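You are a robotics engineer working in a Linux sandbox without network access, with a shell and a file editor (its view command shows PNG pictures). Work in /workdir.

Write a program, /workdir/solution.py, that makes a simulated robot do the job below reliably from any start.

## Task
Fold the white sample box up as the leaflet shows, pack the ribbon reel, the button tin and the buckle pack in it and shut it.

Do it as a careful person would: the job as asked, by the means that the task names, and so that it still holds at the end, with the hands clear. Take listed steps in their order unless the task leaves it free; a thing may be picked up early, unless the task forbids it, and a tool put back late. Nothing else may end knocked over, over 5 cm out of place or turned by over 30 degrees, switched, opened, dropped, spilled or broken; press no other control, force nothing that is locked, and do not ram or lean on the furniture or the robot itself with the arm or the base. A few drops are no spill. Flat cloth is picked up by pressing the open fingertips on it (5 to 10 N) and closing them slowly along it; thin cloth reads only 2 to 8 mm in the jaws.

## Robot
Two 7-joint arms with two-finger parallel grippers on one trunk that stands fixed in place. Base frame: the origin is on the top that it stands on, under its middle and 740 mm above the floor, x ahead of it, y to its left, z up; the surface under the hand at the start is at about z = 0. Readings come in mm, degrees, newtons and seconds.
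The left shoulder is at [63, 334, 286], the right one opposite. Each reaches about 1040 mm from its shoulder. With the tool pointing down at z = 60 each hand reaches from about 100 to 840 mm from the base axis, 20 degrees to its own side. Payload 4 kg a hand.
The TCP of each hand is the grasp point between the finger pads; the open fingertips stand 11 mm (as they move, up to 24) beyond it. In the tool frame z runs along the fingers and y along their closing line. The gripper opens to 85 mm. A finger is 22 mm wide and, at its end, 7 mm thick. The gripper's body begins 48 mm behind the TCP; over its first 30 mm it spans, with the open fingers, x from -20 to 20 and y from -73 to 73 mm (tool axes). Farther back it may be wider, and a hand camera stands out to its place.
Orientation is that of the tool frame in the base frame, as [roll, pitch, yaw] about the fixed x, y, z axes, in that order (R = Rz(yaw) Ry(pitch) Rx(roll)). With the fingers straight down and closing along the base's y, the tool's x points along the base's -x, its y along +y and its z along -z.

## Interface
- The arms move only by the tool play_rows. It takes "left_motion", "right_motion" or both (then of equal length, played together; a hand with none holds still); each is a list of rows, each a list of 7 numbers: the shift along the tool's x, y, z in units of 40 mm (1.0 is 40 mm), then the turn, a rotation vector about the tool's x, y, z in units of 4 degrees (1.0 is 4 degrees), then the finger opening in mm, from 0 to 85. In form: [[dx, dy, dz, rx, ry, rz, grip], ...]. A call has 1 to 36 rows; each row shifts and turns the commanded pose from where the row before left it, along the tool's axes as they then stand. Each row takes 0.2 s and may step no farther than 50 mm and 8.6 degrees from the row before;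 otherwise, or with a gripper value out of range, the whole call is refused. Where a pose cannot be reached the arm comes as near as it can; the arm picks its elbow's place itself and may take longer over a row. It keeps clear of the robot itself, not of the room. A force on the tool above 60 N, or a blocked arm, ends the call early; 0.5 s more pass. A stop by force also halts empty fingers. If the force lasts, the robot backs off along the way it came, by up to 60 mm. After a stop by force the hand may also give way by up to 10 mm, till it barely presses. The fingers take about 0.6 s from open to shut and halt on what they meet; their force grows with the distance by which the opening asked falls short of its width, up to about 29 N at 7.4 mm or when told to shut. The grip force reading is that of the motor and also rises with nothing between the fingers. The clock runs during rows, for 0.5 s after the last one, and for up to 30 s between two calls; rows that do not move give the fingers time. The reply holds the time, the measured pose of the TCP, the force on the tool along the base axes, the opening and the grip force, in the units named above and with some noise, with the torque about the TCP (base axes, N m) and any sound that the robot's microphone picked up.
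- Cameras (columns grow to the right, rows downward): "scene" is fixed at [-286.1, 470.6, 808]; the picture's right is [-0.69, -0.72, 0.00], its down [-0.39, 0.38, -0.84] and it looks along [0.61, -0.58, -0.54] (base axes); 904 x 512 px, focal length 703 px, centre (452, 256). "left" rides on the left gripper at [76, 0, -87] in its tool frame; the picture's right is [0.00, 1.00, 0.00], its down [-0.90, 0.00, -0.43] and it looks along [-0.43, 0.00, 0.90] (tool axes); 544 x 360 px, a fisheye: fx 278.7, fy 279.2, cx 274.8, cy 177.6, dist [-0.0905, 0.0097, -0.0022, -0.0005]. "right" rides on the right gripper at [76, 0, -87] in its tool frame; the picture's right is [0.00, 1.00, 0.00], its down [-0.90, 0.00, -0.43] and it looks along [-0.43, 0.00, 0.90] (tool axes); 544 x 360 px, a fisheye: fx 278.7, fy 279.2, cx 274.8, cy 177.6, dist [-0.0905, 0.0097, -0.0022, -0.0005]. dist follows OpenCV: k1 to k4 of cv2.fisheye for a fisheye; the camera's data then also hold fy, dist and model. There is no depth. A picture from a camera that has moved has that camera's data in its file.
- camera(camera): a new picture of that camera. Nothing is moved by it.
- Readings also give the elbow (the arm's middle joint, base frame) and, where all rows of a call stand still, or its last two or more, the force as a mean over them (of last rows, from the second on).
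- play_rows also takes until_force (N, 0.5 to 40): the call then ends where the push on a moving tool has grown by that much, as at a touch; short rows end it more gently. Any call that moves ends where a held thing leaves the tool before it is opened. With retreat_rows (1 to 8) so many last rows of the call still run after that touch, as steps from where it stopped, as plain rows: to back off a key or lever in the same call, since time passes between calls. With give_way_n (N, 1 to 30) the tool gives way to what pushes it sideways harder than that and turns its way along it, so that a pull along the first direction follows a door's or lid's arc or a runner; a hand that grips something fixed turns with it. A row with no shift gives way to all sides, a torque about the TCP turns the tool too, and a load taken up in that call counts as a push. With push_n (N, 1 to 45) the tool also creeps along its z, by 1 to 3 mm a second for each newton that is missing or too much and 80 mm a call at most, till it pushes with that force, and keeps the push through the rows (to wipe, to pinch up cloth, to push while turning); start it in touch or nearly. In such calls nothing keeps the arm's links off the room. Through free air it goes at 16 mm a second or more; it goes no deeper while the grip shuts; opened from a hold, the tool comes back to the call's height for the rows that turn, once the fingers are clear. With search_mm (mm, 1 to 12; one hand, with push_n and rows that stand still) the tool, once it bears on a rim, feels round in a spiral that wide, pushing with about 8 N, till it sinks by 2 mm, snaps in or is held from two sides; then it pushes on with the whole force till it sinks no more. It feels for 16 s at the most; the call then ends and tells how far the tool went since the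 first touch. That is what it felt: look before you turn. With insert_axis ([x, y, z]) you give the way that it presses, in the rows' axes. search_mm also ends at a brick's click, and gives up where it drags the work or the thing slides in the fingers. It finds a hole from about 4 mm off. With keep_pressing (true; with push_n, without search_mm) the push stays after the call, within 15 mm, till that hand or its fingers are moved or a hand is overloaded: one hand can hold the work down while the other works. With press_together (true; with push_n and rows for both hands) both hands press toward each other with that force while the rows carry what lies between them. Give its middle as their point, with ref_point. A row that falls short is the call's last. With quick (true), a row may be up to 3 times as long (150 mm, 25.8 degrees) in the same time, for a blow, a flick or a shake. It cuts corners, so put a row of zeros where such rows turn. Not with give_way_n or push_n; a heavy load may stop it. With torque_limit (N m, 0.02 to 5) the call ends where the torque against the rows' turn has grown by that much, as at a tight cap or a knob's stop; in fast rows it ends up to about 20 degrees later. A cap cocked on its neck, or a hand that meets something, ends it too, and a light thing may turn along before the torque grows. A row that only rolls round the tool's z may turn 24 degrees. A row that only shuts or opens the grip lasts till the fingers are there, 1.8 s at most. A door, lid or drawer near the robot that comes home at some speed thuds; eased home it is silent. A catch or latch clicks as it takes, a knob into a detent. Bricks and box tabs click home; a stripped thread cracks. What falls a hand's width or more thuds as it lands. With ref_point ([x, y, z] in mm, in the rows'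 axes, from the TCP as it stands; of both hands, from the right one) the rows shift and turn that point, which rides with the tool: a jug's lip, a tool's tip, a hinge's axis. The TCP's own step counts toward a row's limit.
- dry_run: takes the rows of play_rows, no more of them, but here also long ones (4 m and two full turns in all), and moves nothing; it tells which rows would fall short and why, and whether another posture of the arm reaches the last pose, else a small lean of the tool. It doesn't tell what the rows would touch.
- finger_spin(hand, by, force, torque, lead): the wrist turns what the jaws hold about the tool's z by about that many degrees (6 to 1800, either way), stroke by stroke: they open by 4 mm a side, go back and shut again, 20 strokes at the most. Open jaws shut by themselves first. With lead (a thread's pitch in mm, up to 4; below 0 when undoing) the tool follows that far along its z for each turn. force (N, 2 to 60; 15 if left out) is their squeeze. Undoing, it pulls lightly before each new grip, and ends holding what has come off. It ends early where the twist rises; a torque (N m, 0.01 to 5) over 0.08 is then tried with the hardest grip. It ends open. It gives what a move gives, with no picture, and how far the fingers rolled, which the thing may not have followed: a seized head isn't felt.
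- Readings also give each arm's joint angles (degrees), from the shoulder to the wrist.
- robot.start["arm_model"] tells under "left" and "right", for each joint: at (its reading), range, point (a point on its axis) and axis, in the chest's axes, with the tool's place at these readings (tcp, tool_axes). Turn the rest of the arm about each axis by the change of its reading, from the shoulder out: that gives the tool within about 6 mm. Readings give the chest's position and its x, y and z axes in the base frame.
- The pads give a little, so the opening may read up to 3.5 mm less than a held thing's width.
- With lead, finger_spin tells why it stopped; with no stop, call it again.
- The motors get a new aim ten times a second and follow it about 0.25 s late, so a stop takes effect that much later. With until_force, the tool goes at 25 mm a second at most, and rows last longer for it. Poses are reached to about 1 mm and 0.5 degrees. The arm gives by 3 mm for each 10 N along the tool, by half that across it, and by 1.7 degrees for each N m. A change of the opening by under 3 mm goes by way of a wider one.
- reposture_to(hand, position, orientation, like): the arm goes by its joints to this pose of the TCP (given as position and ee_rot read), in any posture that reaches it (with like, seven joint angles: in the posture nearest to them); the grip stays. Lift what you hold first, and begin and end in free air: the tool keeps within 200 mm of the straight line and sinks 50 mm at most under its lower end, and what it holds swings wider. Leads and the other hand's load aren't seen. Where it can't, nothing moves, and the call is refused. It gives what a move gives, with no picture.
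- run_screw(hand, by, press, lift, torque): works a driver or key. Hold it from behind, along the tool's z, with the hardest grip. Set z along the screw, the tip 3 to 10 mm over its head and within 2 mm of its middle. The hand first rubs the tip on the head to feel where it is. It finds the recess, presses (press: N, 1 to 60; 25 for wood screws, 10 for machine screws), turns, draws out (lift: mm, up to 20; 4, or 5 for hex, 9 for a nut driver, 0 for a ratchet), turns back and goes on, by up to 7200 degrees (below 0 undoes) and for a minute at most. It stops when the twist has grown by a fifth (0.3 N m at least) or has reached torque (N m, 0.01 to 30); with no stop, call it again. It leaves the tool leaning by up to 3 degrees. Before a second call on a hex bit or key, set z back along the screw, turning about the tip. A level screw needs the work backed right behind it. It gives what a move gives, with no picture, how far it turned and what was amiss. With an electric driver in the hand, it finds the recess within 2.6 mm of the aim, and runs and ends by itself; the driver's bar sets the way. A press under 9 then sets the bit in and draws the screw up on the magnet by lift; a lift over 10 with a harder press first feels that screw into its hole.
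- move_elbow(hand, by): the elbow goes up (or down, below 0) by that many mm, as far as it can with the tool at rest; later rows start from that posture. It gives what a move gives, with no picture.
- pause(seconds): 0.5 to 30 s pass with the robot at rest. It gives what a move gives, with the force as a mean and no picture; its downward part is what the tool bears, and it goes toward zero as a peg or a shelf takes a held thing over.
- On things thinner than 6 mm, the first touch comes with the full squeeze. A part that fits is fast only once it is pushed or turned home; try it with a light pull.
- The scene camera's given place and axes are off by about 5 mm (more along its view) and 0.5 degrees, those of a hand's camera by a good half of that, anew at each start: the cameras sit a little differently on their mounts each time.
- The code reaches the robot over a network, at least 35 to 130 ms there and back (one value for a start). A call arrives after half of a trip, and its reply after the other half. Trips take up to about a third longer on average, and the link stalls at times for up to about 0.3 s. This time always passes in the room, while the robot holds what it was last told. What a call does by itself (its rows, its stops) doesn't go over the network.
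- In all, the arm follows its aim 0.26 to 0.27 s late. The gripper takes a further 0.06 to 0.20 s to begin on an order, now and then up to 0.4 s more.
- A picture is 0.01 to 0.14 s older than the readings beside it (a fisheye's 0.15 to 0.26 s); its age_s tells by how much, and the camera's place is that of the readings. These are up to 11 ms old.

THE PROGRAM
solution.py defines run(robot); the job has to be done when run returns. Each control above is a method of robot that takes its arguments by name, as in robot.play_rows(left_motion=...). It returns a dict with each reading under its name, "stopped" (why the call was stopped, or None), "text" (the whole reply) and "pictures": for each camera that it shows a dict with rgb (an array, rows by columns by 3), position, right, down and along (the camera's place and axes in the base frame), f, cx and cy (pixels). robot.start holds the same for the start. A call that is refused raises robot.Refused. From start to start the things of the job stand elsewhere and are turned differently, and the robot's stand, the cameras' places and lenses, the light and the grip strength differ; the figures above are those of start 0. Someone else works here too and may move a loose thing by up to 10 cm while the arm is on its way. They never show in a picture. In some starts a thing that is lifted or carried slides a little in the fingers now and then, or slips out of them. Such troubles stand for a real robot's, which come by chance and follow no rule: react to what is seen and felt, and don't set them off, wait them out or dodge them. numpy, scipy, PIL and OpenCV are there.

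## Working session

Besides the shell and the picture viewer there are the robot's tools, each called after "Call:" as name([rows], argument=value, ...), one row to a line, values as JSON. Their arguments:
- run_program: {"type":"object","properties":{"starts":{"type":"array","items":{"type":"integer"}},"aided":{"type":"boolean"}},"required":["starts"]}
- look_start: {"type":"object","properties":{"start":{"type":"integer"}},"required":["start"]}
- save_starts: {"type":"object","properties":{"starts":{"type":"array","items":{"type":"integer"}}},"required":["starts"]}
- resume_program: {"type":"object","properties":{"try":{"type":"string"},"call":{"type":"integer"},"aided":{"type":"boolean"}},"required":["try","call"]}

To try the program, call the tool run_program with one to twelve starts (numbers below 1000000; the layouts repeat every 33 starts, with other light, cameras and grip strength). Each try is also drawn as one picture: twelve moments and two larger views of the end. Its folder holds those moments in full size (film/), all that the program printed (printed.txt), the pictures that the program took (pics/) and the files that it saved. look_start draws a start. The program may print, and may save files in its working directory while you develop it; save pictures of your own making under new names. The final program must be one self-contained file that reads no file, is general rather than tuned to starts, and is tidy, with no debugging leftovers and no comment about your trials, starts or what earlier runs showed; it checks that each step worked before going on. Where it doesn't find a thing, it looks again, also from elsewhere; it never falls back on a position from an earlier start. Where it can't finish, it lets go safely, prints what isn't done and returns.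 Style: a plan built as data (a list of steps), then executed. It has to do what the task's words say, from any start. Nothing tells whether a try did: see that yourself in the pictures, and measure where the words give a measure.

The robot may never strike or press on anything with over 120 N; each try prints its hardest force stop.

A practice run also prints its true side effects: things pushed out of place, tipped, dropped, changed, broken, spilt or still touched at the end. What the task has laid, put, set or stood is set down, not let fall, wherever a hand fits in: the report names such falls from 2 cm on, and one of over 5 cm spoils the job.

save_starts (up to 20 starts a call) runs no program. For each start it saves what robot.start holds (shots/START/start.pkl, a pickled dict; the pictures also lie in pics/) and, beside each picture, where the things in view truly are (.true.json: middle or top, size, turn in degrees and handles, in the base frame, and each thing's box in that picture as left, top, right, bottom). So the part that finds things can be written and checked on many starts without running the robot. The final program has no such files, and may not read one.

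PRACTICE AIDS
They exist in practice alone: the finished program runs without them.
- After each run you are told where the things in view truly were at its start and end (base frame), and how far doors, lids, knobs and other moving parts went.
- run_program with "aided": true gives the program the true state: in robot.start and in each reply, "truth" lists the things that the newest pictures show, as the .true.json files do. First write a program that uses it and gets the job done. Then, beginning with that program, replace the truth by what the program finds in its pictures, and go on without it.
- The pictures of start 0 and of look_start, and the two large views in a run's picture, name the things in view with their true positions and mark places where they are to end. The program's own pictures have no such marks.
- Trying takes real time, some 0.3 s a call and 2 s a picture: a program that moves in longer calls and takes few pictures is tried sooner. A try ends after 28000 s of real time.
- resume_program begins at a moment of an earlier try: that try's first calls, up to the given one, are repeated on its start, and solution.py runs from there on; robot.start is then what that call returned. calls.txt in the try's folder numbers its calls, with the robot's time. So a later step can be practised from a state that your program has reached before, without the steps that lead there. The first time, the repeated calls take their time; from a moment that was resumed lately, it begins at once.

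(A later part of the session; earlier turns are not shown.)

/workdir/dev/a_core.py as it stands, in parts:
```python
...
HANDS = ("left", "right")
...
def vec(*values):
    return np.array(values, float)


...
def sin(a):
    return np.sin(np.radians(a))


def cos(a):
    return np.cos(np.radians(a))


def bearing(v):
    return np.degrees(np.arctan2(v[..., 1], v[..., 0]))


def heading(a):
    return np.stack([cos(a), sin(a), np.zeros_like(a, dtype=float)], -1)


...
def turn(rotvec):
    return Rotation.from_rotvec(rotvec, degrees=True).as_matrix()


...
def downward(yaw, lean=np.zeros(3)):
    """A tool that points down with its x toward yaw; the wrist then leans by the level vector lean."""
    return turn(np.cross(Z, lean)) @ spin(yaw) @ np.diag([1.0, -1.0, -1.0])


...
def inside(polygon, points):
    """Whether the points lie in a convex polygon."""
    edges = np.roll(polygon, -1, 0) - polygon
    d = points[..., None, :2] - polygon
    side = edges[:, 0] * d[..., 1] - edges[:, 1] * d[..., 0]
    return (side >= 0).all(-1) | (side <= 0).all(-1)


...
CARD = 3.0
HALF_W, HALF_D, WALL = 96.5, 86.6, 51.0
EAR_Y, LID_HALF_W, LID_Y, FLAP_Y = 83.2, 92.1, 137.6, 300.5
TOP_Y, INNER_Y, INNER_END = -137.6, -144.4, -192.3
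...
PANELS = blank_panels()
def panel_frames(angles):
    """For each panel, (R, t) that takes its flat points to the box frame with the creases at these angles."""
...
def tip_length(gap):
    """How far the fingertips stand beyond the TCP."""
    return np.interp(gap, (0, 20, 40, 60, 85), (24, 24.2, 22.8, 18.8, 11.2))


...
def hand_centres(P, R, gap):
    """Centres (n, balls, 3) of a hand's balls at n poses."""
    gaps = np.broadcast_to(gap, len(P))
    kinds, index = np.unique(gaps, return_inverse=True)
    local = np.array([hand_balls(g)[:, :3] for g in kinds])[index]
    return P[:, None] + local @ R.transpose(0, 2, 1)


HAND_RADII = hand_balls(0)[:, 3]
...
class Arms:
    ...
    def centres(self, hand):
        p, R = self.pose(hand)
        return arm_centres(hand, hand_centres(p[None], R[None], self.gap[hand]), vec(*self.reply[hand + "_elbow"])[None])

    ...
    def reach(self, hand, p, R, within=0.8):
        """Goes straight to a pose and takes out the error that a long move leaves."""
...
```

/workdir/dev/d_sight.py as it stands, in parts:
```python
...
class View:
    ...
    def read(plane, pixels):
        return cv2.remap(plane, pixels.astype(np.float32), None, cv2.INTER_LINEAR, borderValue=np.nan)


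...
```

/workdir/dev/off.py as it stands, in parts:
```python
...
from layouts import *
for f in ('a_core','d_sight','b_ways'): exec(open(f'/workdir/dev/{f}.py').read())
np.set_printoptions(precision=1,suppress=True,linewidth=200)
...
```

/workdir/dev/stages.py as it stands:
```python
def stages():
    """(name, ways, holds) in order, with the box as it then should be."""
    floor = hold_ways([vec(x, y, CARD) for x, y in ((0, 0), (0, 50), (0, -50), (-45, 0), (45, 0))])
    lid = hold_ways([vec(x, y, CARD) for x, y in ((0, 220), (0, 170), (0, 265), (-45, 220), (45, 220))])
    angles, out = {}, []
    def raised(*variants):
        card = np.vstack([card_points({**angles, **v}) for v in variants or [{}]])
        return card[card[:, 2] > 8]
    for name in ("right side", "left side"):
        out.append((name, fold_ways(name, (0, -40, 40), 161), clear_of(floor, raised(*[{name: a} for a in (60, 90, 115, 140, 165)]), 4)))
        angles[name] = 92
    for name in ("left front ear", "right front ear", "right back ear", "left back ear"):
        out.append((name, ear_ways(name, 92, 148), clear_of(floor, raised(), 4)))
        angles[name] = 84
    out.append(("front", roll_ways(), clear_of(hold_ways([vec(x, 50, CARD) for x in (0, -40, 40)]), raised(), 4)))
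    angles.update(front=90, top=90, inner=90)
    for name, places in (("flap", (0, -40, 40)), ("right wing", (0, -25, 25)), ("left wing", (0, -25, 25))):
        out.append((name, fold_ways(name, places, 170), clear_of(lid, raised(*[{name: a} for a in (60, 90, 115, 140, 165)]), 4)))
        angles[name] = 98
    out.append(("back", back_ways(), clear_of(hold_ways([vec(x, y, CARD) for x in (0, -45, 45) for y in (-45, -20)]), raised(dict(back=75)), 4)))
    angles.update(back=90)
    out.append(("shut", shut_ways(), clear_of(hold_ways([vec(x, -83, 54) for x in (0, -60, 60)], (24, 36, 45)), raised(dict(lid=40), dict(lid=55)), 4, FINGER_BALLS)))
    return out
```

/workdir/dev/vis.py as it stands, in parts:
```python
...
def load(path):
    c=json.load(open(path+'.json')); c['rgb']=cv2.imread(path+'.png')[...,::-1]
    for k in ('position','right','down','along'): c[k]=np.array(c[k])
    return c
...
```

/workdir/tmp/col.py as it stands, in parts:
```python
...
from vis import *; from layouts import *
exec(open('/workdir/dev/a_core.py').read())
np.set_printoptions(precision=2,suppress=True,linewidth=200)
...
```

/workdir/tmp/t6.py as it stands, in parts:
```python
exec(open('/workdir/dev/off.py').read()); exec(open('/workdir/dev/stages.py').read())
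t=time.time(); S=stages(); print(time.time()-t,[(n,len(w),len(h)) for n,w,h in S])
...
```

View /workdir/tmp/col.png

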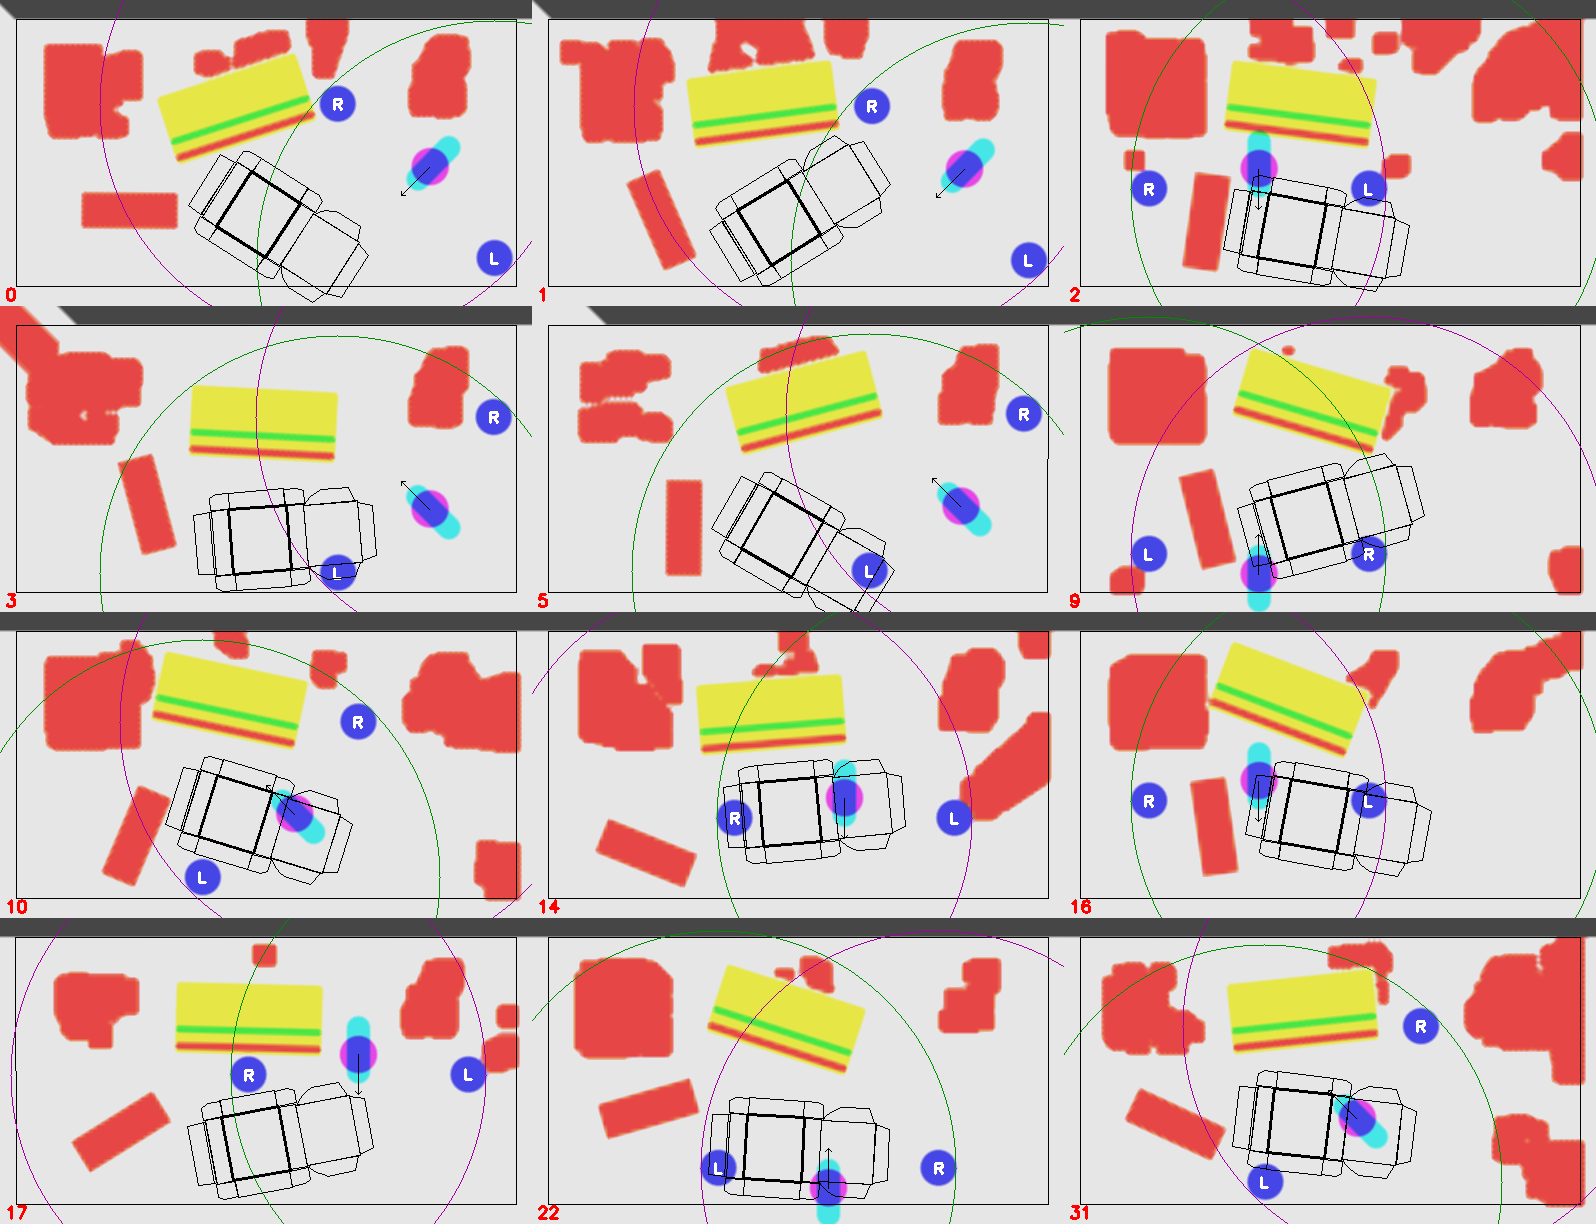

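```bash
cd /workdir && cut -c1-170 runs/046_start33/printed.txt | grep -v "^   KEY" | head -50; echo; cut -c1-170 runs/045_start33/printed.txt | grep -v "^   KEY" | head -40; cat dev/x7.py
```

```text
[11 t279] gripped left tcp[ -1.1 301.1  41. ] F[ 0.8 -2.8 -0.7] H[-1.   0.5 19.7] 3.2 | 461 -264 13  rw=97 lw=95 flap=89 rbe=83 lbe=79 rs=90 ls=90 inner=91 top=88 front=8
[13 t280] swing left tcp[ -0.8 272.1 145.9] F[-0.3 -3.9 -3.5] H[-1.1  2.  19.5] 3.2 | 461 -264 12  lid=12 flap=57 back=20
[15 t282] swing left tcp[ -0.1 195.7 225.5] F[-1.8 -1.3 -7.7] H[ 0.6  1.7 22.2] 3.2 | 462 -264 12 tilt3 lid=36 flap=24 back=27 lbe=81 inner=93 top=86
[21 t291] away left tcp[  1.3 193.9 280.3] F[ 0.3 -0.3 -0.3] | 462 -263 12  lid=8 flap=52 back=11 lbe=84
[32 t308] 140 left tcp[-44.2  70.6 103.8] F[1.2 1.4 3.7] H[ 0.7 -1.1 18.4] [0.77, 1.35, 3.7] | 461 -264 12  lid=47 flap=63 back=90 rbe=90 lbe=90
[38 t317] 161 left tcp[-44.9  59.3  90.5] F[0.6 0.2 2.6] [0.35, 0.69, 2.68] | 463 -268 13  lid=67
[41 t320] guided right tcp[ -0.3 -91.1  90. ] F[ 0.4 -1.1  0.2] [0.26, -1.07, 0.17] | 463 -267 13  lid=68 flap=104
[45 t322] 165 left tcp[-44.2  57.5  90.4] F[-0.3  2.7  4.4] [0.47, 2.81, 4.25] | 463 -271 14  flap=110
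[48 t325] 169 left tcp[-44.2  55.5  87.9] F[0.5 3.3 6.9] [0.73, 2.81, 7.44] | 464 -272 14  lid=72 flap=114
[51 t327] 172 left tcp[-44.1  55.   85.9] F[ 0.5  2.9 12.5] [0.29, 2.74, 11.78] | 464 -272 14  lid=75 flap=118
[54 t329] guide off left tcp[-44.5  55.7  79.9] F[ 1.  -0.3  3.7] [1.1, 0.2, 4.75] | 464 -272 14  lid=88 flap=91
[57 t331] 176 left tcp[-44.8  55.8  79.8] F[ 1.7 -0.3  6.2] [1.39, -0.48, 5.57] | 463 -272 14  back=89
[60 t333] 181 left tcp[-45.   54.2  78. ] F[ 1.2  0.3 10.5] [0.83, 0.77, 10.25] | 463 -272 14  lid=92 flap=88
[64 t338] free left tcp[-47.2  56.7 109.5] F[-0.4 -1.  -0.5] [-0.06, -0.42, -0.24] | 462 -271 14  
[68 t345] front press left tcp[-44.  -44.8  74.2] F[ 0.4 -0.2  1. ] [-0.22, 0.26, 1.13] | 463 -271 14  
[71 t366] held left tcp[-44.  -44.8  74.2] F[0.1 0.3 0.3] [0.03, 0.3, 0.76] | 463 -271 14  
[75 t370] free left tcp[-43.7 -43.9 134.1] F[0.7 0.6 0. ] [0.06, 0.02, 0.2] | 463 -271 14  flap=87
[78 t387] later left tcp[-43.7 -43.9 134.1] F[-0.2 -0.  -0.4] [0.1, -0.02, -0.07] | 463 -271 14  

[12 t282] over left tcp[ 39.4 284.9  58.6] F[-0.1  0.3 -0.3] H[-1.9 -0.3 18.5] 37.0 | 462 -263 13  rw=97 lw=95 flap=94 rbe=83 lbe=79 rs=90 ls=90 inner=91 top=88
[13 t283] over left tcp[ 41.  270.6  54.6] F[0.6 1.6 1. ] H[-1.   0.2 18.8] 37.0 | 462 -263 13  flap=120
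[14 t284] over left tcp[ 40.4 258.3  42.7] F[0.3 0.2 3.1] H[-1.   0.2 18.1] 37.0 | 462 -263 13  flap=152
[15 t285] over left tcp[ 40.4 255.1  35.5] F[ 1.  -0.3  2.7] H[-1.4  0.6 17.9] 37.0 | 462 -263 13  flap=167
[17 t291] over left tcp[ 39.8 256.1  33.7] F[ 1.  -0.1  2.4] H[-0.7 -0.4 19. ] 37.0 [1.1, -0.25, 3.04] [ 40.  256.   34.3] | 462 -263 13  flap=169
[20 t292] away left tcp[ 38.8 296.9  88.2] F[-0.5  0.2 -0.2] H[-0.6  0.8 18.7] | 462 -263 13  flap=101
[31 t320] gripped right tcp[ 88.4 254.9  39.6] F[1.8 0.6 0.3] H[-1.1 -0.4 20.2] 2.6 | 462 -265 13  lfe=90 front=89
[32 t321] swing right tcp[ 87.1 239.8  86.4] F[ 2.3  4.6 -1.5] H[-1.   1.1 18.9] 2.8 | 461 -265 13  rw=96 lid=3 back=15
[33 t322] swing right tcp[ 87.6 208.5 128.9] F[ 1.9  4.9 -1.4] H[-0.9 -0.5 19.8] 3.8 | 462 -266 13 tilt1 lid=15
[34 t323] swing right tcp[ 88.1 163.7 163.1] F[ 1.2  3.5 -2.4] H[-1.  -1.5 21. ] 3.2 | 464 -268 11 tilt4 rw=91 lid=32 lbe=81
[35 t324] swing right tcp[ 89.2 116.5 181.2] F[4.2 4.2 1.2] H[-0.1 -3.9 19. ] 3.6 | 466 -269 10 tilt3 rbe=86 lbe=85
[36 t329] over right tcp[ 88.5 115.9 181.5] F[2.9 2.7 0.6] H[ 0.4 -3.9 19.9] [2.92, 4.68, 1.52] | 465 -269 11 tilt3 lid=28
[38 t332] away right tcp[ 82.8  89.5 221.2] F[-0.  -0.6  0.4] H[-0.3 -1.5 18.7] | 462 -266 13  rw=94 lid=9 back=13 rbe=83 lbe=84
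=== saved back at call 40
[52 t356] over 110 left tcp[-44.9  73.  160. ] F[0.3 0.8 0.3] H[ 0.9 -0.2 17.7] [0.01, 0.43, 0.69] False | 461 -266 13  lid=36 back=79 lbe=89
[55 t359] over 116 left tcp[-45.   74.4 132.7] F[0.4 1.  0.5] H[ 0.9 -1.2 18.4] [-0.18, 0.45, 0.0] False | 461 -266 13  lid=32 back=86
[58 t362] over 122 left tcp[-44.1  79.2 113.8] F[-0.9  1.   1.5] H[ 0.9 -1.2 17.7] [-0.08, 1.19, 1.33] False | 461 -266 13  back=90
[61 t364] over 130 left tcp[-44.8  76.5 106.5] F[1.2 1.2 3.9] H[ 1.  -0.4 17.7] [0.41, 1.41, 3.16] False | 461 -266 13  lid=39
[64 t366] over 140 left tcp[-44.8  71.2 101.8] F[0.1 1.8 2.8] H[ 0.6 -1.4 18. ] [-0.2, 2.01, 2.51] False | 461 -266 13  lid=48
[67 t368] over 150 left tcp[-46.1  63.8  97.8] F[-0.2  2.1  1.1] H[ 0.6 -1.  18.9] [0.14, 2.45, 1.55] False | 461 -267 13  lid=58
[72 t372] over 158 left tcp[-44.6  57.6  93.1] F[-1.   0.7  2.9] [-0.3, 0.62, 2.29] False | 463 -272 14  lid=64 rbe=90
[75 t374] over 164 left tcp[-44.4  51.7  90.2] F[ 0.4 -0.6  2.5] [0.3, 0.27, 2.3] False | 464 -276 14  lid=69
[78 t376] over 168 left tcp[-45.8  48.9  86.8] F[0.4 0.6 2.4] [0.81, 0.75, 1.99] False | 464 -277 14  lid=74
[81 t378] over 172 left tcp[-44.9  42.2  84.5] F[-0.4 -0.   2.3] [-0.49, -0.38, 2.22] False | 465 -281 15  lid=78
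[84 t380] over 176 left tcp[-44.3  38.8  80.6] F[-1.5  1.8  4.2] [-0.1, 1.5, 4.25] False | 466 -283 15  lid=85
[87 t382] over 180 left tcp[-44.1  25.7  78.6] F[0.3 2.4 6.1] [-0.19, 2.18, 7.33] False | 470 -295 15  lid=91
[91 t387] free left tcp[-46.9  24.7 173.9] F[ 0.2 -0.   0.1] | 469 -297 16  lid=78 back=86
def run(robot):
    job = make_job(robot); job.from_truth(); arms = job.arms
    def pose():
        b = arms.robot.T["box"]; return vec(*b["centre"][:2], b["yaw"])
    hand = "right"
    for gap in (0.0, 85.0):
        job.from_truth()
        R = downward(180)
        p = place(job.box, vec(0, 0, CARD + tip_length(gap)))
        job.go(hand, p + 25 * Z, R, gap)
        arms.picture("scene")
        sign = 1
        for force, step in ((2, 10), (5, 10), (5, 30), (12, 10), (12, 30), (25, 10)):
            arms.touch(hand, -30 * Z, 2)
            a, h = pose(), arms.pose(hand)[0]
            arms.stay(hand, 3, push=-force * Z)
            arms.shift(hand, sign * vec(-40, 45, 0), step=step, push=-force * Z)
            print(gap, force, step, "box", pose() - a, "hand", arms.pose(hand)[0] - h, "F", arms.force(hand))
            arms.shift(hand, 20 * Z)
            sign = -sign
```

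```bash
cd /workdir && cut -c1-170 runs/042_start33/printed.txt | grep -v "^   KEY" | head -64; python3 - <<'E'
import pickle
s=pickle.load(open('shots/0/start.pkl','rb'))
print([k for k in s if k not in('pictures',)])
E
```

```text
[12 t17] edge right tcp[115.9 -40.4  21.5] F[12.3 -0.8  0.1] H[-1.4  2.6 35.4] | 462 -270 12  
[13 t18] lifted right tcp[102.  -41.3  56.6] F[ 8.7 -0.9  2.4] H[-3.8  3.8 37.2] [-3.5 -1.1  0.4] | 462 -270 11  rs=44
[16 t27] over right tcp[ 43.5 -38.3  41. ] F[ 6.7  3.6 15.9] H[-2.4  4.9 36.9] [6.47, 4.3, 16.56] | 461 -271 11  rbe=-78 rs=161 rfe=-78
[17 t28] away right tcp[ 85.8 -42.   86.3] F[ 0.2  0.5 -0.7] H[-3.2  4.8 37.5] | 461 -271 11  rbe=-42 rs=94 rfe=-42
[24 t37] edge right tcp[-115.6  -40.3   20.1] F[-11.5  -1.1   4.1] H[-1.1  4.6 37.4] | 462 -271 11  
[25 t38] lifted right tcp[-103.2  -40.9   54.7] F[-10.6  -0.7   5.1] H[-1.2  3.  37.2] [ 3.9  0.5 -1. ] | 464 -270 12  ls=41
[28 t46] over right tcp[-43.3 -38.9  40.2] F[-8.5  4.3 16.2] H[ 0.5  3.2 36.5] [-8.95, 1.94, 15.99] | 464 -270 12  lfe=-78 ls=161 lbe=-78
[29 t47] away right tcp[-86.8 -42.8  92.6] F[0.2 0.2 0.1] H[-0.4  2.1 35.4] | 464 -270 12  lfe=-42 ls=93 lbe=-42
[32 t57] swept right tcp[-61.3 -59.6  41.6] F[ 0.3 -0.9  0. ] H[-0.6  2.5 36.2] [0.42, -0.28, 0.19] | 464 -271 12  lfe=144 ls=86
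[33 t59] away right tcp[ -62.8 -114.9   90.8] F[-0.6 -0.2  0.2] H[-1.1  2.6 36.2] | 464 -271 12  lfe=82
[36 t70] swept right tcp[ 61.3 -59.3  41.5] F[-0.7 -0.4 -0.8] H[-0.4  1.3 36.4] [-0.5, -0.18, -0.02] | 464 -271 12  rs=87 rfe=143
[37 t72] away right tcp[  61.5 -114.4   91.3] F[-0.4 -0.1  1.6] H[-0.8  3.  37.4] | 464 -271 12  rs=89 rfe=81
[49 t92] swept right tcp[63.  58.1 41.1] F[-0.3  0.3  0.8] H[-1.   1.4 37.7] [-0.45, 0.17, 0.11] | 461 -268 12  rbe=146
[50 t94] away right tcp[ 63.5 114.9  91.9] F[-0.4  0.8  0.6] H[-0.2  2.  37.1] | 461 -268 12  rbe=83
[61 t120] swept left tcp[-64.9  59.2  42.4] F[0.1 0.8 0.1] H[-1.2 -0.3 36.3] [0.18, 0.59, 0.06] | 457 -262 11  lbe=147
[62 t123] away left tcp[-63.4 115.1  90. ] F[-0.1 -0.1  0.4] H[-1.5 -0.5 37.9] | 457 -262 11  ls=89 lbe=83
[74 t138] edge right tcp[   0.3 -163.1   20.4] F[  1.8 -11.9   0.3] H[-0.8  1.8 36.2] | 458 -263 11  
[75 t140] lifted right tcp[   0.3 -136.3   65.2] F[-0.1 -8.5  8.5] H[-1.3  1.2 35.9] [ 0.4 -0.5 -0.7] | 458 -263 11  top=25 inner=35
[76 t144] up right tcp[   0.  -118.2   98.2] F[-0.1 -1.7  0.9] H[-2.1  1.6 35.9] 49.9 0.1 | 458 -263 11  lfe=88 ls=86 top=16 inner=22 front=78 rs=86 rfe=88
[77 t148] down right tcp[  0.7 -73.   28.8] F[0.6 2.3 2.4] H[-0.9  1.1 35.2] 31.1 1.4 | 458 -263 11  lfe=90 ls=90 top=98 inner=60 front=90 rs=90 rfe=90
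[78 t150] pinch right tcp[  0.3 -81.9  30.8] F[-0.5  4.5  3.4] H[-1.3  1.9 37.7] 9.1 26.2 | 458 -264 11  top=72 inner=109
[79 t151] open right tcp[  0.3 -82.   31.1] F[ 0.5 -0.1 -0.4] H[-1.   0.4 36. ] 30.2 0.1 | 458 -264 11  top=75 inner=104
   TEXT 82  axes: [[1.0, 0.0, 0.0005], [0.0, 1.0, -0.0003], [-0.0005, 0.0003, 1.0]] | heard: click, click | stopped in row 3 (right hand): the force on the tool changed b
[82 t155] top right tcp[  0.3 -79.   78.9] F[ 0.2 -0.2  0.1] H[-1.4  0.5 37.8] 0.0 21.8 | 458 -264 11  top=81 inner=98
[83 t157] press right tcp[  0.8 -78.9  77.6] F[-5.7  1.  20.8] H[-0.4  0.5 36.2] 0.0 17.8 | 458 -264 11  top=87 inner=92
[84 t158] free right tcp[  0.6 -80.3 118.2] F[ 0.1 -0.  -0.3] H[-1.2  1.5 37.3] 0.0 20.6 | 458 -264 11  
[99 t184] edge left tcp[-40.1 313.5  20.5] F[ 0.7 11.7  2.3] H[ 1.   0.6 35.4] | 457 -263 11  
[100 t185] lifted left tcp[-41.4 300.9  49.3] F[-0.2  9.7  3.6] H[ 1.2 -0.  36.1] [ 0.1 -1.1 -0.6] | 458 -263 12  flap=42
[103 t194] over left tcp[-39.2 255.3  34.6] F[ 1.1 -2.2  3.7] H[ 0.1  0.4 36.4] [1.4, -1.11, 3.3] | 458 -263 12  flap=152
[104 t195] away left tcp[-41.8 296.6  86.9] F[-0.4  1.2  0.2] H[ 1.4  1.7 36.4] | 458 -263 12  flap=88
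[120 t221] edge left tcp[105.8 256.9  19.2] F[12.4 -0.1  0.7] H[-0.6  0.7 36.4] | 458 -263 12  
   STOP 121 stopped in row 3 (left hand): the held thing left the tool; the commanded pose is now the measured one
[122 t223] lifted left tcp[ 92.5 258.3  45.7] F[ 4.8  0.4 -1.5] H[-2.5  0.4 37.7] [ 2.   1.4 -1.9] | 459 -263 12  rw=39
[125 t231] over left tcp[ 50.1 254.4  33.5] F[ 0.8 -2.7  3.6] H[-3.1  0.8 37.2] [1.15, -2.35, 4.58] | 459 -263 12  rw=165
[126 t233] away left tcp[ 86.3 258.8  84.5] F[ 0.7 -0.2  0.3] H[-2.8  0.7 36. ] | 459 -263 12  rw=96
[140 t256] edge left tcp[-101.9  256.    20.1] F[-13.6  -0.1   3.3] H[-2.9 -0.4 38.4] | 459 -264 12  
[141 t258] lifted left tcp[-90.7 258.7  47.3] F[-13.3   3.1   4.5] H[-0.1  0.8 35.8] [ 1.6  0.4 -1. ] | 458 -263 12  lw=38
[144 t266] over left tcp[-47.9 254.7  34.4] F[ 0.1 -0.5  2.7] H[ 0.8  0.6 37.7] [0.21, -0.78, 3.74] | 460 -264 12  lw=164
[145 t267] away left tcp[-89.  257.4  84.2] F[-0.2  0.1 -0.5] H[ 2.7  0.2 37.4] | 460 -264 12  lw=96
[157 t284] edge left tcp[-44.7 272.3  21. ] F[-0.2  5.4  4.7] H[-0.4  0.1 20.2] | 458 -266 12  
[158 t286] lifted left tcp[-45.9 212.9 164.4] F[-0.8  0.5  0.5] H[-0.6 -0.2 20.3] [ 0.6 -1.1 -0.1] | 458 -266 12  
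[159 t287] over left tcp[-44.4 151.1 199.4] F[-0.1 -1.   0.4] H[-0.5  0.7 19.9] | 458 -266 12  
[160 t288] over left tcp[-44.   75.6 217.7] F[-0.9 -0.   0.2] H[-0.6 -0.2 20.5] | 458 -266 12  
[161 t290] over left tcp[-45.7  20.5 213.9] F[-0.1 -0.4  0.3] H[ 0.1 -0.2 20.3] | 458 -266 12  lid=3
[162 t294] over left tcp[-45.8  20.6 213.9] F[ 0.2 -0.  -0.5] H[ 0.1 -1.  20.6] [-0.04, 0.2, -0.04] | 458 -266 12  
[163 t296] away left tcp[-43.8 259.6 232.6] F[-0.7  0.2  0.4] H[-0.1 -1.7 20.4] | 458 -266 12  
=== saved back at call 165
[172 t310] up left tcp[-45.9 134.8 216.2] F[-0.2 -0.1  0.3] H[ 2.   0.5 14.2] | 458 -266 12  
[173 t310] over left tcp[-45.8 102.9 218.9] F[ 0.5 -0.  -0.6] H[ 0.6 -0.5 14.2] | 458 -266 12  
[174 t311] over left tcp[-44.7  78.1 216.8] F[ 0.1 -0.  -0.3] H[ 1.5 -0.2 13.6] | 458 -266 12  
[175 t312] over left tcp[-44.3  53.6 209.9] F[-0.3  0.5  0.2] H[ 1.2 -0.3 13.6] | 458 -266 12  
[176 t313] over left tcp[-45.1  30.8 200.9] F[-1.1  0.4  0.7] H[ 0.8 -0.6 14.3] | 458 -266 12  
[177 t314] over left tcp[-44.3   9.7 186.2] F[0.1 0.8 0.4] H[ 1.8 -0.5 14.7] | 458 -266 12  
[178 t314] over left tcp[-45.8  -7.8 169. ] F[-0.5  0.   1. ] H[ 1.3  0.1 14.9] | 458 -266 12  
=== saved half at call 181
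[182 t319] down left tcp[-44.6 -15.2 159. ] F[-0.  -0.2  0.2] | 458 -266 12  
[183 t320] down left tcp[-44.9 -22.2 147.5] F[-0.2  0.2  0.5] | 458 -266 12  
[184 t322] down left tcp[-44.7 -29.6 136.6] F[-0.   0.8 -0.2] | 458 -266 12  
[185 t323] down left tcp[-45.2 -33.  125.1] F[-0.5 -1.   0.8] | 458 -266 12  
[186 t324] down left tcp[-44.7 -38.2 113.3] F[-0.1  0.2  0.8] | 458 -266 12  
[187 t325] down left tcp[-45.3 -39.9 100.4] F[-0.2 -0.5 -0.3] | 458 -266 12  
[188 t326] down left tcp[-44.4 -43.   88.7] F[-0.   0.3  0.2] | 458 -266 12  
[189 t327] down left tcp[-45.2 -42.4  75.7] F[-0.  -1.   0.7] | 458 -266 12  
[192 t332] shut left tcp[-45.2 -42.4  75.7] F[-0.1 -0.2 -0.9] [-0.01, -0.04, 0.07] | 458 -266 12  
['stopped', 'text', 'clock', 'left_position', 'left_ee_rot', 'left_contact_force', 'left_moment', 'left_finger_gap', 'left_grip_force', 'left_joint angles', 'left_elbow', 'right_position', 'right_ee_rot', 'right_contact_force', 'right_moment', 'right_finger_gap', 'right_grip_force', 'right_joint angles', 'right_elbow', 'chest position', 'chest axes', 'arm_model']
```

```bash
cd /workdir && cp dev/b_ways.py dev/c_job.py dev/stages.py dev/z_dev.py dev_old/ && cat > dev/b_ways.py <<'E'


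# ---------------------------------------------------------------- ways to do a stroke

class Way:
    """One way to do a stroke: named runs of poses (p, R, gap) in the box frame, and what speaks against it."""

    def __init__(self, cost, hands=HANDS, pick=None, **runs):
        self.cost, self.hands, self.pick, self.runs = cost, hands, pick, runs
        poses = [pose for run in runs.values() for pose in run[:-1:3] + run[-1:]]
        self.start = poses[0]
        self.P, self.R, gaps = (np.array(column) for column in zip(*poses))
        self.centres = hand_centres(self.P, self.R, gaps)


class Finger:
    """The part of a hand that pushes toward a side: the pad of one finger, or the narrow side of the shut fingers."""

    def __init__(self, toward, roll, back=0, gap=0, side=0, foremost=False):
        self.gap = float(gap)
        self.R = turn(toward * side) @ turn(np.cross(toward, Z) * back) @ downward(bearing(toward) + roll)
        ahead = toward @ self.R
        if roll % 180:
            edge = [(x, (1 if foremost else -1) * np.sign(ahead[1]) * gap / 2, tip_length(gap)) for x in (-11, 11)]
        else:
            edge = [(11 * np.sign(ahead[0]), y, tip_length(gap)) for y in (-7, 7)]
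        edge = np.array(edge) @ self.R.T
        self.reach = edge.mean(0)
        self.reach[2] = edge[:, 2].min()

    def at(self, point):
        return point - self.reach, self.R, self.gap


def lowest_tip(R, gap):
    """How far the fingertips reach below the TCP."""
    return -min((R @ vec(x, y, tip_length(gap)))[2] for x in (-11, 11) for y in (-gap / 2 - 7, gap / 2 + 7))


def clear_of(ways, card, margin=4, skip=0):
    """The ways whose hand, but for its first balls, keeps off these points."""
    tree = cKDTree(card)
    return [w for w in ways if (tree.query(w.centres[:, skip:])[0] - HAND_RADII[skip:]).min() > margin]


def swung(outward, angle):
    return cos(angle) * outward + sin(angle) * Z


def on_panel(crease, outward, angle, radius):
    """A point on the back of a panel that is bent up by angle."""
    return crease + radius * swung(outward, angle) + CARD / 2 * swung(outward, angle - 90)


def hold_ways(points, leans=(0, 12, 24, 36)):
    """Ways to press on the card with the shut fingers."""
    ways = []
    for lean in leans:
        for toward in np.arange(0, 360, 30) if lean else [0]:
            for roll in np.arange(0, 360, 45):
                R = downward(toward + roll, lean * heading(toward))
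                back = lowest_tip(R, 0) * Z - R[:, 2] * vec(24, 24, 0)
                ways += [Way(lean / 20, down=[(p + back - h * R[:, 2], R, 0.0) for h in (40, 0)]) for p in points]
    return ways


def lift_runs(finger, crease, outward, width, up_to):
    """Down beside a flat panel's edge, against it, and up with it."""
    foot = crease * vec(1, 1, 0) + width * outward
    angles = np.linspace(0, up_to, int(up_to / 14) + 1)
    radii = width - np.interp(angles, (0, 42), (0, 2))
    return dict(near=[finger.at(foot + 12 * outward + 25 * Z), finger.at(foot + 7 * outward + 4 * Z)],
                lift=[finger.at(crease + r * swung(outward, a) - CARD / 2 * Z) for a, r in zip(angles, radii)])


def fold_ways(name, places, up_to):
    """Ways to lift a flat panel by its edge and to bend it over."""
    _, middle, outward, outline = PANELS[name]
    width = ((outline - middle[:2]) @ outward[:2]).max()
    ways = []
    for shift, roll in product(places, (90, -90)):
        crease = middle + CARD / 2 * Z + shift * np.cross(Z, outward)
        wide, narrow = Finger(-outward, roll, 4.5, 60), Finger(-outward, roll, 10, 36)
        over = [wide.at(crease + (width - 2) * cos(42) * part * outward + (width - 14) * Z) for part in (0.65, 0.25)]
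        over += [narrow.at(on_panel(crease, outward, a, width - 11)) for a in np.r_[95:up_to - 4:10, up_to]]
        away = over[-2:1:-2] + [(over[2][0] + 30 * Z + 10 * outward, *over[2][1:])]
        ways.append(Way(0, **lift_runs(wide, crease, outward, width, 42), over=over, away=away))
    return ways


def ear_ways(name):
    """Ways to sweep an ear of a standing side round to the inside."""
    side, _, end, _ = PANELS[name]
    outward = PANELS[side][2]
    hinge = (HALF_W + 2) * outward * 1.0 + EAR_Y * end - 2.7 * outward
    angles = np.r_[-60:148:15, 148, 123, 98, 80, 65]
    heights = np.r_[np.interp(angles[:-4], (0, 60, 110, 148), (12, 14, 28, 17)), 12, 10, 8, 7]
    ways = []
    for yaw in np.arange(0, 360, 45):
        R = downward(yaw)
        corners = np.array([(x, y, 0) for x in (-11, 11) for y in (-9, 9)]) @ R.T
        sweep = []
        for a, height, radius in zip(angles, heights, np.interp(angles, (60, 105), (45, 38))):
            lengthwise, ahead = cos(a) * end - sin(a) * outward, -cos(a) * outward - sin(a) * end
            point = hinge + radius * lengthwise - (CARD / 2 + (corners @ ahead).max()) * ahead
            sweep.append((point + (height + 24) * Z, R, 0.0))
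        near = [(sweep[0][0] + 8 * outward - 10 * end + h * Z, R, 0.0) for h in (50, 0)]
        ways.append(Way(0, near=near, sweep=sweep[:-4], away=sweep[-4:] + [(sweep[-1][0] + 60 * Z, R, 0.0)]))
    return ways


def roll_ways():
    """Ways to lift the front wall, to roll its inner wall over the ears and to pinch it home."""
    ways = []
    for x, roll in product((0, -20, 20), (90, -90)):
        def run(*points):
            return [Finger(Y, roll, back, gap, foremost=True).at(vec(x, y, z)) for y, z, back, gap in points]
        crease = vec(x, (TOP_Y + INNER_Y) / 2, CARD / 2)
        ways.append(Way(
            abs(x) / 20, **lift_runs(Finger(Y, roll, 4.5, 60), crease, -Y, crease[1] - INNER_END, 57),
            under=run((-212, 45, 10, 0), (-208, 3, 10, 0)),
            up=run((-197, 4, 10, 0), (-194, 20, 10, 0), (-188, 36, 10, 0), (-178, 50, 10, 0), (-165, 62, 10, 0),
                   (-149, 73, 10, 0), (-131, 81, 10, 0), (-112, 86, 10, 0), (-94, 88, 15, 50)),
            over=run((-72, 86, 20, 50), (-58, 78, 20, 50), (-49, 68, 20, 50), (-45, 56, 20, 50), (-46, 46, 18, 46),
                     (-50, 36, 14, 41), (-56, 26, 8, 34), (-59, 17, 3, 31), (-59, 6, 0, 31)),
            pinch=run((-70, 6, 0, 19), (-78, 6, 0, 10), (-83.2, 6, 0, 0)),
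            top=run((-79, 64, 0, 0))))
    return ways


BACK_CREASE, LID_HINGE = vec(0, HALF_D, CARD / 2), vec(0, HALF_D, CARD / 2 + WALL)
LID_LENGTH = FLAP_Y - LID_Y


def swing_ways():
    """Ways to take the lid by its flap and to swing it off the table."""
    ways = []
    for x, yaw, side in product((0, -40, 40), (0, 180), (0, -20, 20)):
        R = downward(yaw, side * X)

        def at(angle, gap, by=np.zeros(3)):
            crease = BACK_CREASE + x * X + (WALL + LID_LENGTH + 1) * swung(Y, angle)
            return crease + by + 16 * Z - 24 * R[:, 2], R, float(gap)
        ways.append(Way(abs(side) / 20, near=[at(0, 56, vec(0, 8, 50)), at(0, 56, 8 * Y)], grip=[at(0, 0)],
                        swing=[at(a, 0) for a in np.linspace(7.5, 60, 8)], away=[at(60, 60), at(60, 60, 50 * Z)]))
    return ways


def push_ways(first, last):
    """Ways to get behind the lid, which is turned by a little over first, and to push it on as far as last."""
    ways = []
    for x, roll, side in product((0, -45, 45), (0, 180), (0, -20, 20)):
        finger = Finger(-Y, roll, 10, side=side)

        def behind(angle, by=-3 * Y):
            depth = 30 + max(0, angle - 50) / 2
            end = BACK_CREASE + x * X + (WALL + LID_LENGTH + CARD / 2) * swung(Y, angle)
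            return finger.at(end - depth * swung(Y, 80) + by)

        def on_lid(*points):
            return [finger.at(on_panel(LID_HINGE + x * X, Y, a, radius)) for a, radius in points]
        runs = dict(near=[behind(first, vec(0, 65, 110)), behind(first, vec(0, 65, 0))],
                    up=[behind(a) for a in np.r_[first + 5:81:9]] + on_lid((90, 114), (100, 109), (110, 90), (116, 65), (122, 45)))
        if last > 122:
            runs.update(over=on_lid((130, 42), (140, 42)), lower=on_lid((150, 44), (156, 45), (161, 46)),
                        tuck=on_lid((165, 46), (169, 46), (172, 46)), home=on_lid((176, 46), (181, 46)),
                        front=on_lid((180, 130)))
        else:
            runs.update(away=runs["up"][-2:2:-1] + [behind(50, vec(0, 20, 0)), behind(50, vec(0, 35, 100))])
        ways.append(Way(abs(side) / 20, **runs))
    return ways


def guide_ways():
    """Ways to hold the box by the top of its front wall and then to bend the lid's flap in over that wall."""
    crease = LID_HINGE + LID_LENGTH * swung(Y, 162)
    ways = []
    for x, roll, back, side in product((0, -35, 35), (0, 180, 90, -90), (25, 35), (0, -20, 20)):
        finger = Finger(Y, roll, back, side=side)
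        R, thick = finger.R, 7 * Y * (roll % 180 > 0)
        hold = vec(x, -83, WALL + CARD + lowest_tip(R, 0)) - R[:, 2] * vec(24, 24, 0)
        sweep = [finger.at(on_panel(crease + x * X, Y, a, 30) - thick) for a in np.arange(190, 268, 11)]
        ways.append(Way((back - 25 + abs(side) + roll % 180 / 4) / 20, down=[(hold - h * R[:, 2], R, 0.0) for h in (40, 0)],
                        ready=[(sweep[0][0] - 50 * Y, R, 0.0)], guide=sweep))
    return ways


def grip_way(middle, yaw, lean, gap, cost=0.0, **options):
    """Down round a low thing whose underside is at middle; the tool leans about its closing line."""
    R = downward(yaw, lean * heading(yaw))
    p = middle + 16 * Z
    p = p + R[:, 2] * (middle[2] + 3 + lowest_tip(R, gap - 16) - p[2]) / R[2, 2]
    return Way(cost, down=[(p + 70 * Z, R, float(gap)), (p, R, float(gap))], **options)


def wall_ways(angles):
    """Ways to take the box by a standing wall, or else to press on it as it lies flat."""
    ways = []
    for name in ("left side", "right side", "front"):
        _, middle, outward, _ = PANELS[name]
        lengthwise = np.cross(Z, outward)
        for shift, roll, lean in product((0, -45, 45), (0, 180), (0, -25, 25)) if angles.get(name, 0) > 70 else ():
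            R = downward(bearing(lengthwise) + roll, lean * lengthwise)
            p = middle - 3.4 * outward * (name == "front") + shift * lengthwise + 28 * Z - 24 * R[:, 2]
            ways.append(Way(abs(lean) / 25 + abs(shift) / 90, down=[(p + 55 * Z, R, 30.0), (p, R, 30.0)]))
    return ways
E
python3 - <<'E'
exec(open('/workdir/dev/off.py').read().replace("'b_ways'","")) if 0 else None
import re
src=open('/workdir/dev/a_core.py').read()
exec(src)
for name,sa in (("right front ear",92),("right front ear",90),("left back ear",93)):
    side=PANELS[name][0]; R,t=panel_frames({side:sa})[side]; outward,end=PANELS[side][2],PANELS[name][2]
    print(R@(HALF_W*outward+20*outward+EAR_Y*end+CARD/2*Z)+t)
E
```

```text
[ 95.80201007 -83.2         21.48781654]
[ 96.5 -83.2  21.5]
[-95.45328088  83.2         21.4725907 ]
```

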